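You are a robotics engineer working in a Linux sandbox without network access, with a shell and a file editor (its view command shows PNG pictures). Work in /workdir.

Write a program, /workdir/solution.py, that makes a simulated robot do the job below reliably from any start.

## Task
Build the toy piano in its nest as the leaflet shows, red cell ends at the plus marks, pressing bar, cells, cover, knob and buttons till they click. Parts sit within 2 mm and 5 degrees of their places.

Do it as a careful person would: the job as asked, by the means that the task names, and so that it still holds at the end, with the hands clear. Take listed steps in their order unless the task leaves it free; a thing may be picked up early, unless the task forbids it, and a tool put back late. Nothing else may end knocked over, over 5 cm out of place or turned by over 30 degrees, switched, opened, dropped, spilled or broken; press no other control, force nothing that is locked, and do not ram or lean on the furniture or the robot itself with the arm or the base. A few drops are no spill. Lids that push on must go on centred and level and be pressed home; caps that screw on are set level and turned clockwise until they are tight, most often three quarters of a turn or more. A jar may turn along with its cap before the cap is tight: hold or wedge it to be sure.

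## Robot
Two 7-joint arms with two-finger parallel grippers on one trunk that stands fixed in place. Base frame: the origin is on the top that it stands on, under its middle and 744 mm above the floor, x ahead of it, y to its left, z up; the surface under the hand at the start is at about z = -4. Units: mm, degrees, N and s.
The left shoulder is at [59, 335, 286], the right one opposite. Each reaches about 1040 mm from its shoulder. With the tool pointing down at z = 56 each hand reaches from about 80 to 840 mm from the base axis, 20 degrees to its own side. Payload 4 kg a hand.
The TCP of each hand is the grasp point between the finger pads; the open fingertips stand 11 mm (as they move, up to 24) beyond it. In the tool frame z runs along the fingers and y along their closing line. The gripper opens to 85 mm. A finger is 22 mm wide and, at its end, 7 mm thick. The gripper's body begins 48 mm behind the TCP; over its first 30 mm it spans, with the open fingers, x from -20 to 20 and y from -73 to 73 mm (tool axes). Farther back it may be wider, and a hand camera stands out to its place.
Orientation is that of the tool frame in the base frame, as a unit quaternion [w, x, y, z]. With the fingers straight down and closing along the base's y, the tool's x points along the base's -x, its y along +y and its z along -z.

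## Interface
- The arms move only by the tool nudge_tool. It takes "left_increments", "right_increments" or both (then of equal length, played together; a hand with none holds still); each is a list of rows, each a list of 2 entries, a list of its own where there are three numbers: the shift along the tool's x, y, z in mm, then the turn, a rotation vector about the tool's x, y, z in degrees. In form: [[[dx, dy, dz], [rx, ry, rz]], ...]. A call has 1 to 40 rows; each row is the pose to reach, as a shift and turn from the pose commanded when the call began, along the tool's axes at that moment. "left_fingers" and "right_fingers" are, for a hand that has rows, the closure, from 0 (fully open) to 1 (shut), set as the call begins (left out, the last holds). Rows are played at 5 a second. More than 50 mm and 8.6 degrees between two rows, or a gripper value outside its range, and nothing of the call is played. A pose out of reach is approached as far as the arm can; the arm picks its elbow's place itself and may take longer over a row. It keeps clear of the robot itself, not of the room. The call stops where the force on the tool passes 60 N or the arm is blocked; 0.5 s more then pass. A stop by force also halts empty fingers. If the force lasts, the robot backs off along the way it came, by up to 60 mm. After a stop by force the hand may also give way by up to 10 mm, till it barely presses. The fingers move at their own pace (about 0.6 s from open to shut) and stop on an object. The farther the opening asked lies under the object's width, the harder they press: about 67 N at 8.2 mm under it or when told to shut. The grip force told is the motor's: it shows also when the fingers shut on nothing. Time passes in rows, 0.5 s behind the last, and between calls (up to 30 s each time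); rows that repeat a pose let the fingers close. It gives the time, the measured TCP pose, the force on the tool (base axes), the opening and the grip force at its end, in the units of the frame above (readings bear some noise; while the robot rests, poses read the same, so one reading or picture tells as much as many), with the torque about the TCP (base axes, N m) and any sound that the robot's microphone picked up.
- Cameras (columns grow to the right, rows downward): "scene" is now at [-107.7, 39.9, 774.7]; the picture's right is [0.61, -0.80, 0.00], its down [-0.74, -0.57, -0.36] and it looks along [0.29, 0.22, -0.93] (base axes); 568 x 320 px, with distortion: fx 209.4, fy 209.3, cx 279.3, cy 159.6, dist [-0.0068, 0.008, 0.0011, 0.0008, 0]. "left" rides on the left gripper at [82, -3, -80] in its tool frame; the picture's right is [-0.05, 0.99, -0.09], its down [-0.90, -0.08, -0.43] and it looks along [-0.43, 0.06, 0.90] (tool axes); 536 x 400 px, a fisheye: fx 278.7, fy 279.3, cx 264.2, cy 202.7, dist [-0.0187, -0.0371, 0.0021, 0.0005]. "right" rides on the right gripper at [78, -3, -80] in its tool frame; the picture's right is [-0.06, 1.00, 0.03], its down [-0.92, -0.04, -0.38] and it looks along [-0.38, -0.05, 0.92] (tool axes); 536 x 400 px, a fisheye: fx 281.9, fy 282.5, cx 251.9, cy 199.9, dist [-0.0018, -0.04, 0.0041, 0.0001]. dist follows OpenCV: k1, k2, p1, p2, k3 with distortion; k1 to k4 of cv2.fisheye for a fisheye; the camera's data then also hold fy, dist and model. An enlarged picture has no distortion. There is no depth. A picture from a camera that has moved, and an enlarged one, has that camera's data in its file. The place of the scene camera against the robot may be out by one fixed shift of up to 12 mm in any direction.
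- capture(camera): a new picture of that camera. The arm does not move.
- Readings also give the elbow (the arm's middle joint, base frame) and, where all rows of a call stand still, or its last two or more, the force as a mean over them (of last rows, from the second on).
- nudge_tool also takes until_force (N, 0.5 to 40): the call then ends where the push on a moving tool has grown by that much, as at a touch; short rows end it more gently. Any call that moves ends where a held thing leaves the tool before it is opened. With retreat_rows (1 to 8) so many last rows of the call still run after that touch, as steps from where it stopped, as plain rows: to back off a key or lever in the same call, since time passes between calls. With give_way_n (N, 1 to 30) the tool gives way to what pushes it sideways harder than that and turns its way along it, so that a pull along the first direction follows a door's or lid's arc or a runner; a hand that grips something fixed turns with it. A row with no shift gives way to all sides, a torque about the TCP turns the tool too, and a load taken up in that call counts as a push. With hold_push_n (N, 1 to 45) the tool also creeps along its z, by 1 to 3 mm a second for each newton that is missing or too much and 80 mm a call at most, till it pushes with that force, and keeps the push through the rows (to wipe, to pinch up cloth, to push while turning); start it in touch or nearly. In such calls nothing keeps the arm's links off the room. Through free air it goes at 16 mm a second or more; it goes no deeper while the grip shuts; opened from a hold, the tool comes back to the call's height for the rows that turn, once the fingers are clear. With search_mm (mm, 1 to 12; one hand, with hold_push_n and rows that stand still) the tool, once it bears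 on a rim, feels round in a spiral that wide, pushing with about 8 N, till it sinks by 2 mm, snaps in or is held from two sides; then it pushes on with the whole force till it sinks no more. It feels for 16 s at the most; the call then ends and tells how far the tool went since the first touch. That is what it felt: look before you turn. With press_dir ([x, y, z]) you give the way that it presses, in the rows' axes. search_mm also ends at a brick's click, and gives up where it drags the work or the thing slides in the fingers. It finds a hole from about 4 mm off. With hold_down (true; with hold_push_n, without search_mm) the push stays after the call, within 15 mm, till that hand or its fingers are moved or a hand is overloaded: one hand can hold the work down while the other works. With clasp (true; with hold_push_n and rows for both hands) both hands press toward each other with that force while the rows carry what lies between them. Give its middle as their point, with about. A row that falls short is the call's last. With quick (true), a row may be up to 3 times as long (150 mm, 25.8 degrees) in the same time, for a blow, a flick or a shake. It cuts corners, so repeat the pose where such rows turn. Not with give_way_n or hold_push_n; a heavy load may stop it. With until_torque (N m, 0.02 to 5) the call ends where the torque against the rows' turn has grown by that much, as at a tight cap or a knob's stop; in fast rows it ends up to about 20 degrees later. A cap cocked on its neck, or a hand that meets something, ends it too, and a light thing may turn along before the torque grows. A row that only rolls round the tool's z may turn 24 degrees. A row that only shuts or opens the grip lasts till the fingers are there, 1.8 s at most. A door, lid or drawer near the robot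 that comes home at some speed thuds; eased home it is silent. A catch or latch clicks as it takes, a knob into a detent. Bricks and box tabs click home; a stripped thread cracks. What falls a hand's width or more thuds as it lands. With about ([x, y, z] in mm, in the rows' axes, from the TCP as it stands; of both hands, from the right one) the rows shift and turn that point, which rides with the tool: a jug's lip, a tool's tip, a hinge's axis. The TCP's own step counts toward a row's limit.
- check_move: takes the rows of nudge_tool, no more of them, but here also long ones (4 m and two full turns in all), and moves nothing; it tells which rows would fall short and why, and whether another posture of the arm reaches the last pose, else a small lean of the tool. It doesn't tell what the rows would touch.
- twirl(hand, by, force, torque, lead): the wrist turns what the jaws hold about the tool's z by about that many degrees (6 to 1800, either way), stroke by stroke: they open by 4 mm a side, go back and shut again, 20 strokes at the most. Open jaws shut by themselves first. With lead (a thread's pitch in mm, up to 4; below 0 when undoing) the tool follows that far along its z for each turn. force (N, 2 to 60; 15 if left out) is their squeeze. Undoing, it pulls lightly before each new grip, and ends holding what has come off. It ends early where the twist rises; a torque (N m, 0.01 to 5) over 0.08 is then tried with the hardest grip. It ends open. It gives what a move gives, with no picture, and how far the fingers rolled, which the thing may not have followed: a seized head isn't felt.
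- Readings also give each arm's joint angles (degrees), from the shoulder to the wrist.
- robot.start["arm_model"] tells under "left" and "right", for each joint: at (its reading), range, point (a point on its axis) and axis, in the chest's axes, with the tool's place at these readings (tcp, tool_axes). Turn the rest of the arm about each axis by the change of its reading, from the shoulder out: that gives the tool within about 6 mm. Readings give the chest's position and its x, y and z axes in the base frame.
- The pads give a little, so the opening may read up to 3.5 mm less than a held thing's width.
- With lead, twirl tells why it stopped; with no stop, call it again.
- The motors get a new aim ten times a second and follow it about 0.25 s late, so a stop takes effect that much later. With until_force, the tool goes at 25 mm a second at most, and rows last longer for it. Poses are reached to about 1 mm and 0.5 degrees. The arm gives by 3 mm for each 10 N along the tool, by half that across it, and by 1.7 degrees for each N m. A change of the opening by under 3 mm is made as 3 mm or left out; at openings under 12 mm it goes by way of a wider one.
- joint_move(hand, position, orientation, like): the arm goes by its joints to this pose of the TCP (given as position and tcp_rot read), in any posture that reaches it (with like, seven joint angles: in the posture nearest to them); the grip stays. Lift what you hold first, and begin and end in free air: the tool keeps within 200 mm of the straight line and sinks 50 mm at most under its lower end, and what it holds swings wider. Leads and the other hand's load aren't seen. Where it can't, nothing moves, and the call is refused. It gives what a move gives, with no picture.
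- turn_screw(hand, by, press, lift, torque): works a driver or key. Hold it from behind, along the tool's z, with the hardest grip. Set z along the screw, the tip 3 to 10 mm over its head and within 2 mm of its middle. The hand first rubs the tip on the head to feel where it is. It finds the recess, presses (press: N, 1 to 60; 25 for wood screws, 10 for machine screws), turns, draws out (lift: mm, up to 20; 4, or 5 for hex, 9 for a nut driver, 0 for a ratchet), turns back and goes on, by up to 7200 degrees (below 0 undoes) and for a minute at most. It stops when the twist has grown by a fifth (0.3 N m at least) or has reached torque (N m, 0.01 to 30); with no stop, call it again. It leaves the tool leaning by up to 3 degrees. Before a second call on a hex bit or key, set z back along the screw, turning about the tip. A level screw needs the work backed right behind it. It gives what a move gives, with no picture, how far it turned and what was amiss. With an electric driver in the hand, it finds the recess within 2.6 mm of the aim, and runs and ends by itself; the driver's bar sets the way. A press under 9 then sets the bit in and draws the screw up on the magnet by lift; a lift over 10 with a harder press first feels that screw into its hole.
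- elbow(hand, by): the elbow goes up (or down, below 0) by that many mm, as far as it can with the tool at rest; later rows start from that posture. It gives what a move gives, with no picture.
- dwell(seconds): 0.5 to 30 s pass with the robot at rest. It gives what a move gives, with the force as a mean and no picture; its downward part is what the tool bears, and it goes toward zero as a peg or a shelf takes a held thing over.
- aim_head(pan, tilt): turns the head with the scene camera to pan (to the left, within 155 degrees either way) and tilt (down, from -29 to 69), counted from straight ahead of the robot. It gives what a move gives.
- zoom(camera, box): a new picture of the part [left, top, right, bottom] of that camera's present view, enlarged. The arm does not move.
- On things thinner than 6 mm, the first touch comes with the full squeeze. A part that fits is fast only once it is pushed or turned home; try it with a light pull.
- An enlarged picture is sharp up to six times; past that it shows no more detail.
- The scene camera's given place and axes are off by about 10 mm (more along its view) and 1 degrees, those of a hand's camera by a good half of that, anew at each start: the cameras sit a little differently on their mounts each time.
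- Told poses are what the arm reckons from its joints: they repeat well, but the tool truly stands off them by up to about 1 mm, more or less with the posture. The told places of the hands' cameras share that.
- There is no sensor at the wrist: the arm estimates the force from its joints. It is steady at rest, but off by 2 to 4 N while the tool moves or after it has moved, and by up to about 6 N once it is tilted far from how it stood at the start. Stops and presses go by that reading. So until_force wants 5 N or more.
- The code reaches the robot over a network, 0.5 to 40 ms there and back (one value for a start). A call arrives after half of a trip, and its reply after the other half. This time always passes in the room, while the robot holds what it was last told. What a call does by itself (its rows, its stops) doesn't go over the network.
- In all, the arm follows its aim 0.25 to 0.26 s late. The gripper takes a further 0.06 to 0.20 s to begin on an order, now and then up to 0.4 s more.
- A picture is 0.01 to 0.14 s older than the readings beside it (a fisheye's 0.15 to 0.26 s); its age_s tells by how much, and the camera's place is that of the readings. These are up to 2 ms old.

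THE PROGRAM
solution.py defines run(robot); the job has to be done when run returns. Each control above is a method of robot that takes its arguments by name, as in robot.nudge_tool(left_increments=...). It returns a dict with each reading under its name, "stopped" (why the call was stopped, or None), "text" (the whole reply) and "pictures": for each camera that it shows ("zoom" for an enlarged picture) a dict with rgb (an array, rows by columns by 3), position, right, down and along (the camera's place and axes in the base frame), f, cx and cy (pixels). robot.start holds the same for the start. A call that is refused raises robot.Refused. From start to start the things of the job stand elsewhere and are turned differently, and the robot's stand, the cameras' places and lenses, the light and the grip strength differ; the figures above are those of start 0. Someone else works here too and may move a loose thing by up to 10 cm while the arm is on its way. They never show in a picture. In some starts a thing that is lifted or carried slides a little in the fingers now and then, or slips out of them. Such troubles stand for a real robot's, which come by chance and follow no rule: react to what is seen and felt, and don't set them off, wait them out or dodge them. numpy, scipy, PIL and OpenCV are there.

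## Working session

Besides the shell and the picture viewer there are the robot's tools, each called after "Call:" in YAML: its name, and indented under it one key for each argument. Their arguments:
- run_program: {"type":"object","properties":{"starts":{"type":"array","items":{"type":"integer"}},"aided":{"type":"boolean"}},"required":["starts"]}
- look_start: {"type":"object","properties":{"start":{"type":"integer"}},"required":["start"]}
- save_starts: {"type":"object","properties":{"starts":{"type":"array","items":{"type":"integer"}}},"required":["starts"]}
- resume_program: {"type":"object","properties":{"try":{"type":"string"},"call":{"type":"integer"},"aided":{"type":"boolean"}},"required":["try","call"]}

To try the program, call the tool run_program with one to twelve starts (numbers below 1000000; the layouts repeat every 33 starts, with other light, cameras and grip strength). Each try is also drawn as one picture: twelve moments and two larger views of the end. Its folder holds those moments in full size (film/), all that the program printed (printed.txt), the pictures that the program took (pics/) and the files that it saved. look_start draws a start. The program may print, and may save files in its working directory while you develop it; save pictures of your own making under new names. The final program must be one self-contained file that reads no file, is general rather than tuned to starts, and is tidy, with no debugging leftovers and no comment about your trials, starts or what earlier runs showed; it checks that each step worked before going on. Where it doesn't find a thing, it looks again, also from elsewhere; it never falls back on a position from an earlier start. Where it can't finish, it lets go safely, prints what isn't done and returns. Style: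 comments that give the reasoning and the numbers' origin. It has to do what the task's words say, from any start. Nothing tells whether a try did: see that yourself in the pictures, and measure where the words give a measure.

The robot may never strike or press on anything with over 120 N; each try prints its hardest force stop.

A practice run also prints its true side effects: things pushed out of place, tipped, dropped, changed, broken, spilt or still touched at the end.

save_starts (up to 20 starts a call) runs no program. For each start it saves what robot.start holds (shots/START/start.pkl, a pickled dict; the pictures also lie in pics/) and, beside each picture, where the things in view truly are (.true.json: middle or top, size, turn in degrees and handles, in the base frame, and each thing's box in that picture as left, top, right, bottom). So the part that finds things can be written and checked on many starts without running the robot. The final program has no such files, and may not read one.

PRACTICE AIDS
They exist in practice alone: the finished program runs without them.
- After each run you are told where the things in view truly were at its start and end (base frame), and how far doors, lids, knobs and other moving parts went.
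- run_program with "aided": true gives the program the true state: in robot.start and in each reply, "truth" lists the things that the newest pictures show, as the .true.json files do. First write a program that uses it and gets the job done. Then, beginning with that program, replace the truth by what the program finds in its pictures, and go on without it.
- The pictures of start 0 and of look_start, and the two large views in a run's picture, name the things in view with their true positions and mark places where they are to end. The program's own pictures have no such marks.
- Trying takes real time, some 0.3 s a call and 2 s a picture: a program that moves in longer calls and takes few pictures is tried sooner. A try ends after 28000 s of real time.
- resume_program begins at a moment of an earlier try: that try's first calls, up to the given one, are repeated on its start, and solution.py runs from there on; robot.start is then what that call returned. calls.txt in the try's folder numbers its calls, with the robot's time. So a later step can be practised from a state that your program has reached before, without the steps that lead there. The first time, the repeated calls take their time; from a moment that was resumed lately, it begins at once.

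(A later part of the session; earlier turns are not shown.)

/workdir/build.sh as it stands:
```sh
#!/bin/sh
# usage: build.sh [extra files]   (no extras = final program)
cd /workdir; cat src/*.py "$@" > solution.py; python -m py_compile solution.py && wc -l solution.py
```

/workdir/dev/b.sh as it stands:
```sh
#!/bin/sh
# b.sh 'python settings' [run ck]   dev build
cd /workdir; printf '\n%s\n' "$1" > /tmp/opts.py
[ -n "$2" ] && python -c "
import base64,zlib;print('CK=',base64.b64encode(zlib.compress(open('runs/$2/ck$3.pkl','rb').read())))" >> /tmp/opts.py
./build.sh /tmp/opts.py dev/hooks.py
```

```bash
cd /workdir && dev/b.sh 'UPTO=11' 049_start253 513 && ls runs/049_start253 | head -30 && cat dev/hooks.py
```

```text
2856 solution.py
calls.txt
ck1011.pkl
ck105.pkl
ck1100.pkl
ck1117.pkl
ck1140.pkl
ck1147.pkl
ck122.pkl
ck140.pkl
ck160.pkl
ck196.pkl
ck217.pkl
ck258.pkl
ck286.pkl
ck303.pkl
ck331.pkl
ck359.pkl
ck391.pkl
ck418.pkl
ck449.pkl
ck480.pkl
ck513.pkl
ck521.pkl
ck57.pkl
ck570.pkl
ck629.pkl
ck688.pkl
ck70.pkl
ck757.pkl
ck778.pkl

# ======== dev hooks ========
import pickle as _pk, time as _tm, traceback as _tb, sys as _sys
np.set_printoptions(suppress=True,linewidth=200,precision=2)
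LOG=[]; _memo={}; _keep=[]; _OUT=open('dev.txt','w'); RIG=[None]; NV=[0]
def D(*a):
    _print('%6.1f'%(RIG[0].readings['time'] if RIG[0] else 0),*a,file=_OUT,flush=True)
def _conv(o):
    if isinstance(o,(Shape,View)):
        if o.__dict__.get('_rec',(0,))[0]!=id(o):
            d={k:v for k,v in o.__dict__.items() if k!='_rec'}
            if isinstance(o,View):
                d={k:v for k,v in d.items() if k in('rgb','f','centre','size','pose','blockers','n','who','time')}; d['rgb']=cv2.imencode('.png',o.rgb)[1].tobytes()
            o._rec=(id(o),{'__c':type(o).__name__,**_conv(d)})
        return o._rec[1]
    if isinstance(o,Body): return {'__c':'Body',**_conv(o.__dict__)}
    if isinstance(o,dict): return {k:_conv(v) for k,v in o.items()}
    if isinstance(o,(list,tuple)): return [_conv(v) for v in o]
    if isinstance(o,np.ndarray): return o.copy()
    return o
Shape.__getstate__=lambda s:{k:v for k,v in s.__dict__.items() if k!='_rec'}
def _who(n=2):
    f=_sys._getframe(n); out=[]
    while f and len(out)<3:
        if not f.f_code.co_name.startswith(('<','_')): out.append(f.f_code.co_name)
        f=f.f_back
    return '<'.join(out)
_look=Arm.look
def _look2(self,*a,**k):
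    v=_look(self,*a,**k); v.n=NV[0]; NV[0]+=1; v.who=self.side+' '+_who(); v.time=self.rig.readings['time']; LOG.append(('view',_conv(v),self.rig.readings.get('truth'))); D(' view',v.n,v.who); return v
Arm.look=_look2
_fit=fit
def fit(body,views,doubt,others=(),search=None,**k):
    r=_fit(body,views,doubt,others,search,**k); E=inv(body.pose)@r.pose
    if _who().startswith(('pinned_down','marks_found')) or 'fallen' in _who() or (_who().startswith('best_fit') and len(body.shape.rows)==len(STRIP.shape.rows)): return r
    LOG.append(('fit',_conv(dict(body=body,views=views,doubt=doubt,others=list(others),search=search,**k)),_conv(r),_who()))
    D('  fit#%d'%(len(LOG)-1),_who(),[getattr(v,'n',-1) for v in views],'sc %.2f n %d'%(r.score,r.count),'d',E[:3,3],rotvec(E),'s %.3f'%r.scale); return r
_bf=best_fit
def best_fit(kind,body,views,doubt,others=(),**k):
    r=_bf(kind,body,views,doubt,others,**k); E=inv(body.pose)@r.pose
    if kind is STRIP:
        LOG.append(('fit',_conv(dict(body=replace(body,shape=r.shape),views=views,doubt=doubt,others=list(others),**k)),_conv(r),_who()))
        D('  fit#%d'%(len(LOG)-1),_who(),[getattr(v,'n',-1) for v in views],'sc %.2f n %d'%(r.score,r.count),'d',E[:3,3],rotvec(E),'curl',[c for c in range(-60,30) if strip_shape(c) is r.shape])
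    return r
_spot=spot
def spot(view,part,*a,**k):
    r=_spot(view,part,*a,**k)
    if r: D('  spot',view.n,part.name,' '.join('%.2f%s'%(b.score,b.middle[:2].round().astype(int)) for b in r))
    return r
_call=Rig.call
def _call2(self,name,**a):
    RIG[0]=self
    try: r=_call(self,name,**a)
    except Setback as e: D('REFUSED',e); raise
    self.n=getattr(self,'n',0)+1
    if name in('nudge_tool','joint_move','elbow'):
        h=a.get('hand') or ('left' if 'left_increments' in a else 'right')
        extra={k:v for k,v in r.items() if 'joints allow' not in k and 'stops so far' not in k and not k.startswith(('left_','right_','chest','head')) and k not in('text','time','pictures','truth','stopped')}
        D('   c%d'%self.n,name[:5],h[0],_who(3),len(a.get(h+'_increments',[])),{k:np.round(v,2).tolist() for k,v in a.items() if not k.endswith(('increments','fingers')) and name=='nudge_tool'} or '','p',r[h+'_position'],'F',r[h+'_ft_force'],'o',r[h+'_opening'],r[h+'_grip_force'],'q',np.round(r[h+'_joint angles']).astype(int).tolist(),('STOP '+str(r['stopped'])) if r['stopped'] else '',extra or '')
    return r
Rig.call=_call2
_print=print
def print(*a,**k):
    if 'DROPS' not in globals(): _print(*a,**k)
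    if not k: D('SETBACK' if 'is built' not in str(a[0]) else 'DONE',*a)
def _wrap(cls,name,before=None,after=None):
    f=getattr(cls,name)
    def _w(*a,**k):
        if before: before(*a)
        r=f(*a,**k)
        if after: after(r,*a)
        return r
    setattr(cls,name,_w)
class _P(_pk.Pickler):
    def persistent_id(s,o):
        if o is RIG[0].robot: return 'robot'
        if isinstance(o,Kind): return [k for k,v in globals().items() if v is o][0]
        if isinstance(o,type) and globals().get(o.__name__) is o: return o.__name__
def _ck(job,part):
    job.rig.readings['pictures']=None; job.rig.readings.pop('truth',None)
    for a in job.arms: a.lens={**a.lens,'rgb':np.zeros(a.lens['rgb'].shape[:2]+(0,))}
    if not any(e[0]=='base' for e in LOG):
        LOG.append(('base',_conv(job.table.base))); D('PARTS',[p.name for p in job.parts],[yaw_of(p.seat) for p in job.parts if p.kind is CELL],job.piano.scale,job.piano.pose[:3,3],yaw_of(job.piano.pose))
    with open('ck%d.pkl'%job.rig.n,'wb') as f: _P(f).dump(job)
    D('TRY ck%d'%job.rig.n,part.name,'astray'*part.astray)
_wrap(Job,'advance',_ck)
def _plan(r,job,part,v):
    c,s=r
    if c is None: return D("PLAN",part.name,part.body.middle,"tilt 0 SLIDE")
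    m=c.manner; D('PLAN',part.name,part.body.middle,'tilt %.0f'%tilt_of(part.body.pose),m.arm.side,type(m.grip).__name__,np.array(m.grip.place),m.grip.width,m.heading,m.tilt,'%.0f'%c.cost,'' if s is None else ('ASIDE',s[:3,3]))
_wrap(Job,'plan',None,_plan)
_fallen=fallen
def fallen(views,part,guess,piano):
    t=_tm.process_time(); r=_fallen(views,part,guess,piano); LOG.append(('fallen',_conv(dict(views=views,others=[piano],kind=part.kind.name,hue=part.hue,guess=guess)),_conv(r),''))
    D('FALLEN #%d'%(len(LOG)-1),part.name,[v.n for v in views],'sc %.2f n %d'%(r.score,r.count),r.middle,'up',r.pose[2,:3],'cpu %.0f'%(_tm.process_time()-t),[(t['centre'],t['tilt']) for t in RIG[0].readings.get('truth') or [] if t['name'].split()[-1]==part.kind.name.split()[-1] and np.linalg.norm(t['centre']-r.middle)<60]); return r
if 'DROPS' in globals():
    _play=Arm.play; _cur=[None]; _wrap(Job,'advance',lambda j,p:_cur.__setitem__(0,p))
    _goal={}; _done=set()
    def _ins(job,p,arm):
        if p.name not in _done and any(n in p.name for n in DROPS):
            _done.add(p.name); rng=np.random.default_rng(int(abs(arm.pose[0,3])*10+RIG[0].readings['time']*10)); seat=job.seat(p).pose[:2,3]
            _goal[p.name]=(seat,np.linalg.norm((arm.pose@arm.load.pose)[:2,3]-seat)*(1-rng.uniform(*globals().get('SHARE',(0.3,0.97)))))
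    _wrap(Job,'insert',_ins)
    def _play2(self,poses,opening=None,**o):
        if self.load and _cur[0].name in _goal:
            seat,d=_goal[_cur[0].name]; ks=[k for k,T in enumerate(poses) if np.linalg.norm((T@self.load.pose)[:2,3]-seat)<d+25]
            if ks:
                k=max(ks[0],1); del _goal[_cur[0].name]; _play(self,poses[:k]); D('DROPPED',_cur[0].name); return _play(self,poses[k:k+4]+[poses[:k+4][-1]]*2,max(self.opening+8,12.5))
        return _play(self,poses,opening,**o)
    Arm.play=_play2
if 'CK' in globals():
    def run(robot):
        import io,base64,zlib
        u=_pk.Unpickler(io.BytesIO(zlib.decompress(base64.b64decode(CK)))); u.persistent_load=lambda k: robot if k=='robot' else globals()[k]
        job=u.load(); RIG[0]=job.rig; job.rig.readings.update(robot.start); job.table.bare=np.uint8(job.table.bare)
        for p in job.parts:
            for k,v in Part('',KEY,None).__dict__.items(): p.__dict__.setdefault(k,v)
        if 'resumed' in globals(): return resumed(job)
        job.table.unseen,un=job.table.unseen*0,job.table.unseen
        def _once(j,p):
            if un is not None and not hasattr(j,'_u'): j._u=1; j.table.unseen=un
        job.__dict__.pop('_u',None); _wrap(Job,'install',_once); job.build()
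_inst=Job.install
def _inst2(self,part):
    if not part.seated and self.parts.index(part)<globals().get('UPTO',99):
        try: _inst(self,part)
        except Lost as e:
            if 'DROPS' not in globals(): raise
            D('LOST',e)
Job.install=_inst2
_run=run
def run(robot):
    t=_tm.process_time()
    try: _run(robot)
    except BaseException: D(_tb.format_exc()); _print(_tb.format_exc().splitlines()[-1])
    finally:
        _pk.dump(LOG,open('log.pkl','wb')); D('END cpu %.0f'%(_tm.process_time()-t),'views',NV[0])
if 'WATCH' in globals():
    _wrap(Rig,'call',None,lambda r,*a: (t:=[(t['centre'],t['tilt'],t['yaw'],t['foot_top_z']) for t in (RIG[0].robot.capture(camera=WATCH[1]).get('truth') or []) if WATCH[0] in t['name']]) and D('     T',t) if a[1]=='nudge_tool' and len(_who(4).split('fly'))==1 else None)
```

Call:
resume_program:
  try: "049_start253"
  call: 513
  aided: true

```text
start 253: the program ran to its end; ended at 2019 s after 368 calls; force stops 0; side effects: none; picture: runs/050_start253/film.png
truly, at the start (base frame, mm): contact board middle [445.0, -68.0, 6.0], turned 88.0 degrees; dome strip middle [497.0, -67.0, 8.0], turned -91.0 degrees; red piano key middle [596.0, 240.0, -1.0], turned 64.0 degrees; orange piano key middle [473.0, 254.0, 3.0], turned 177.0 degrees; yellow piano key middle [340.0, 163.0, 3.0], turned -77.0 degrees; green piano key middle [295.0, 261.0, 3.0], turned 84.0 degrees; teal piano key middle [307.0, 323.0, 3.0], turned 91.0 degrees; blue piano key middle [422.0, 363.0, 3.0], turned -44.0 degrees; purple piano key middle [106.0, 142.0, -1.0], turned 27.0 degrees; pink piano key middle [398.0, 450.0, -1.0], turned 123.0 degrees; large speaker middle [643.0, -499.0, -2.0], turned 45.0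 degrees; key bar middle [549.0, -68.0, 9.0], turned 80.0 degrees; dry cell middle [401.0, -288.0, 5.0], turned -176.0 degrees; dry cell middle [362.0, -367.0, 5.0], turned -164.0 degrees; dry cell middle [304.0, -430.0, -1.0], turned -16.0 degrees; piano cover middle [177.0, -373.0, 15.0], turned -93.0 degrees
truly, at the end (base frame, mm): contact board middle [255.0, -62.0, 5.0], turned -92.0 degrees; dome strip middle [255.0, -62.0, 11.0], turned -91.0 degrees; red piano key middle [285.0, 35.0, 22.0], turned -92.0 degrees; orange piano key middle [284.0, 7.0, 22.0], turned -92.0 degrees; yellow piano key middle [284.0, -21.0, 22.0], turned -91.0 degrees; green piano key middle [283.0, -49.0, 22.0], turned -91.0 degrees; teal piano key middle [282.0, -77.0, 22.0], turned -91.0 degrees; blue piano key middle [282.0, -105.0, 22.0], turned -91.0 degrees; purple piano key middle [281.0, -133.0, 22.0], turned -91.0 degrees; pink piano key middle [280.0, -161.0, 22.0], turned -92.0 degrees; large speaker middle [643.0, -499.0, -2.0], turned 45.0 degrees; key bar middle [327.0, -64.0, 32.0], turned -91.0 degrees; dry cell middle [401.0, -288.0, 5.0], turned -176.0 degrees; dry cell middle [362.0, -367.0, 5.0], turned -164.0 degrees; dry cell middle [304.0, -430.0, -1.0], turned -16.0 degrees; piano cover middle [177.0, -373.0, 15.0], turned -93.0 degrees
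key bar: it is not where it was thought to be
key bar: it is not where it was thought to be
key bar: it is not where it was thought to be
key bar: it is not where it was thought to be
key bar: it does not click
Stopped, as the key bar could not be fitted. Not fitted: key bar, speaker, cell 1, cell 2, cell 3, cover, purple knob, red button, yellow button, green button.
```

```bash
cd /workdir && grep -E "TRY|PLAN|FALLEN|SETBACK|END" runs/050_start253/dev.txt | cut -c1-220
```

```text
1098.5 TRY ck513 key bar 
1120.9 SETBACK key bar: it is not where it was thought to be
1120.9 TRY ck521 key bar astray
1132.8 FALLEN #190 key bar [4, 3, 2] sc 0.66 n 1176 [569.42 -54.33   1.37] up [-0.01 -0.85  0.52] cpu 7 [([569.0, -55.0, 2.0], 120)]
1132.8 PLAN key bar [569.42 -54.33   1.37] tilt 0 SLIDE
1165.3 TRY ck535 key bar astray
1183.8 FALLEN #378 key bar [7, 6, 5] sc 0.73 n 1176 [568.4  -54.29  -0.23] up [-0.01 -0.8   0.6 ] cpu 7 [([569.0, -55.0, 1.0], 125)]
1183.8 PLAN key bar [568.4  -54.29  -0.23] tilt 0 SLIDE
1209.9 TRY ck552 key bar astray
1226.8 FALLEN #566 key bar [10, 9, 8] sc 0.76 n 1176 [568.31 -54.42  -0.25] up [-0.01 -0.79  0.62] cpu 7 [([569.0, -55.0, 1.0], 125)]
1226.8 PLAN key bar [568.31 -54.42  -0.25] tilt 0 SLIDE
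1252.9 TRY ck569 key bar astray
1270.8 FALLEN #754 key bar [13, 12, 11] sc 0.76 n 1176 [568.47 -54.49  -0.35] up [-0.01 -0.79  0.61] cpu 7 [([569.0, -55.0, 1.0], 125)]
1270.8 PLAN key bar [568.47 -54.49  -0.35] tilt 0 SLIDE
1297.0 TRY ck586 key bar astray
1314.0 FALLEN #942 key bar [16, 15, 14] sc 0.75 n 1176 [568.39 -54.27  -0.38] up [-0.01 -0.78  0.62] cpu 7 [([569.0, -55.0, 1.0], 125)]
1314.0 PLAN key bar [568.39 -54.27  -0.38] tilt 0 SLIDE
1340.5 TRY ck603 key bar astray
1357.1 FALLEN #1130 key bar [19, 18, 17] sc 0.71 n 1176 [568.43 -54.54  -0.43] up [-0.01 -0.79  0.62] cpu 7 [([569.0, -55.0, 0.0], 125)]
1357.1 PLAN key bar [568.43 -54.54  -0.43] tilt 0 SLIDE
1383.3 TRY ck620 key bar astray
1401.7 FALLEN #1318 key bar [22, 21, 20] sc 0.77 n 1176 [568.24 -54.49  -0.86] up [-0.01 -0.73  0.68] cpu 7 [([569.0, -56.0, 0.0], 128)]
1401.7 PLAN key bar [568.24 -54.49  -0.86] tilt 0 SLIDE
1428.1 TRY ck637 key bar astray
1444.4 FALLEN #1506 key bar [25, 24, 23] sc 0.75 n 1176 [567.82 -54.4   -2.15] up [-0.01 -0.67  0.74] cpu 7 [([569.0, -56.0, 0.0], 128)]
1444.4 PLAN key bar [567.82 -54.4   -2.15] tilt 0 SLIDE
1471.5 TRY ck654 key bar astray
1489.3 FALLEN #1694 key bar [28, 27, 26] sc 0.79 n 1176 [568.73 -54.89   0.9 ] up [ 0.   -0.78  0.63] cpu 7 [([569.0, -56.0, 0.0], 128)]
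1489.3 PLAN key bar [568.73 -54.89   0.9 ] tilt 0 SLIDE
1516.0 TRY ck671 key bar astray
1532.8 FALLEN #1882 key bar [31, 30, 29] sc 0.76 n 1176 [568.41 -55.47  -0.35] up [ 0.02 -0.74  0.67] cpu 7 [([569.0, -56.0, 0.0], 130)]
1532.8 PLAN key bar [568.41 -55.47  -0.35] tilt 0 SLIDE
1559.5 TRY ck688 key bar astray
1576.9 FALLEN #2070 key bar [34, 33, 32] sc 0.32 n 1170 [565.11 -56.71   1.06] up [ 0.01 -0.91  0.41] cpu 7 [([568.0, -56.0, -1.0], 144)]
1576.9 SETBACK key bar: it is not where it was thought to be
1576.9 TRY ck698 key bar astray
1594.8 FALLEN #2259 key bar [38, 37, 36] sc 0.10 n 1171 [426.86 -84.13  -4.5 ] up [-0.    0.84  0.54] cpu 8 []
1594.8 SETBACK key bar: it is not where it was thought to be
1594.8 TRY ck705 key bar astray
1743.8 FALLEN #2464 key bar [58, 57, 56] sc 0.08 n 1176 [429.15 -66.32  -2.46] up [0.   0.55 0.84] cpu 8 []
1743.8 SETBACK key bar: it is not where it was thought to be
1743.8 TRY ck767 key bar astray
1877.7 FALLEN #2667 key bar [76, 75, 74] sc 0.79 n 1176 [567.21 -54.97  -1.98] up [ 0.01 -0.44  0.9 ] cpu 7 [([568.0, -56.0, -1.0], 144)]
1877.7 PLAN key bar [567.21 -54.97  -1.98] tilt 0 SLIDE
1927.9 TRY ck832 key bar astray
1940.0 FALLEN #2855 key bar [79, 78, 77] sc 0.58 n 1138 [571.58 255.81  -3.3 ] up [ 0. -0.  1.] cpu 6 []
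1940.0 PLAN key bar [571.58 255.81  -3.3 ] tilt 0 left Grip [28  0] 14 0 0 0 
2010.2 SETBACK key bar: it does not click
2010.2 SETBACK Stopped, as the key bar could not be fitted. Not fitted: key bar, speaker, cell 1, cell 2, cell 3, cover, purple knob, red button, yellow button, green button.
2019.1 END cpu 180 views 89
```

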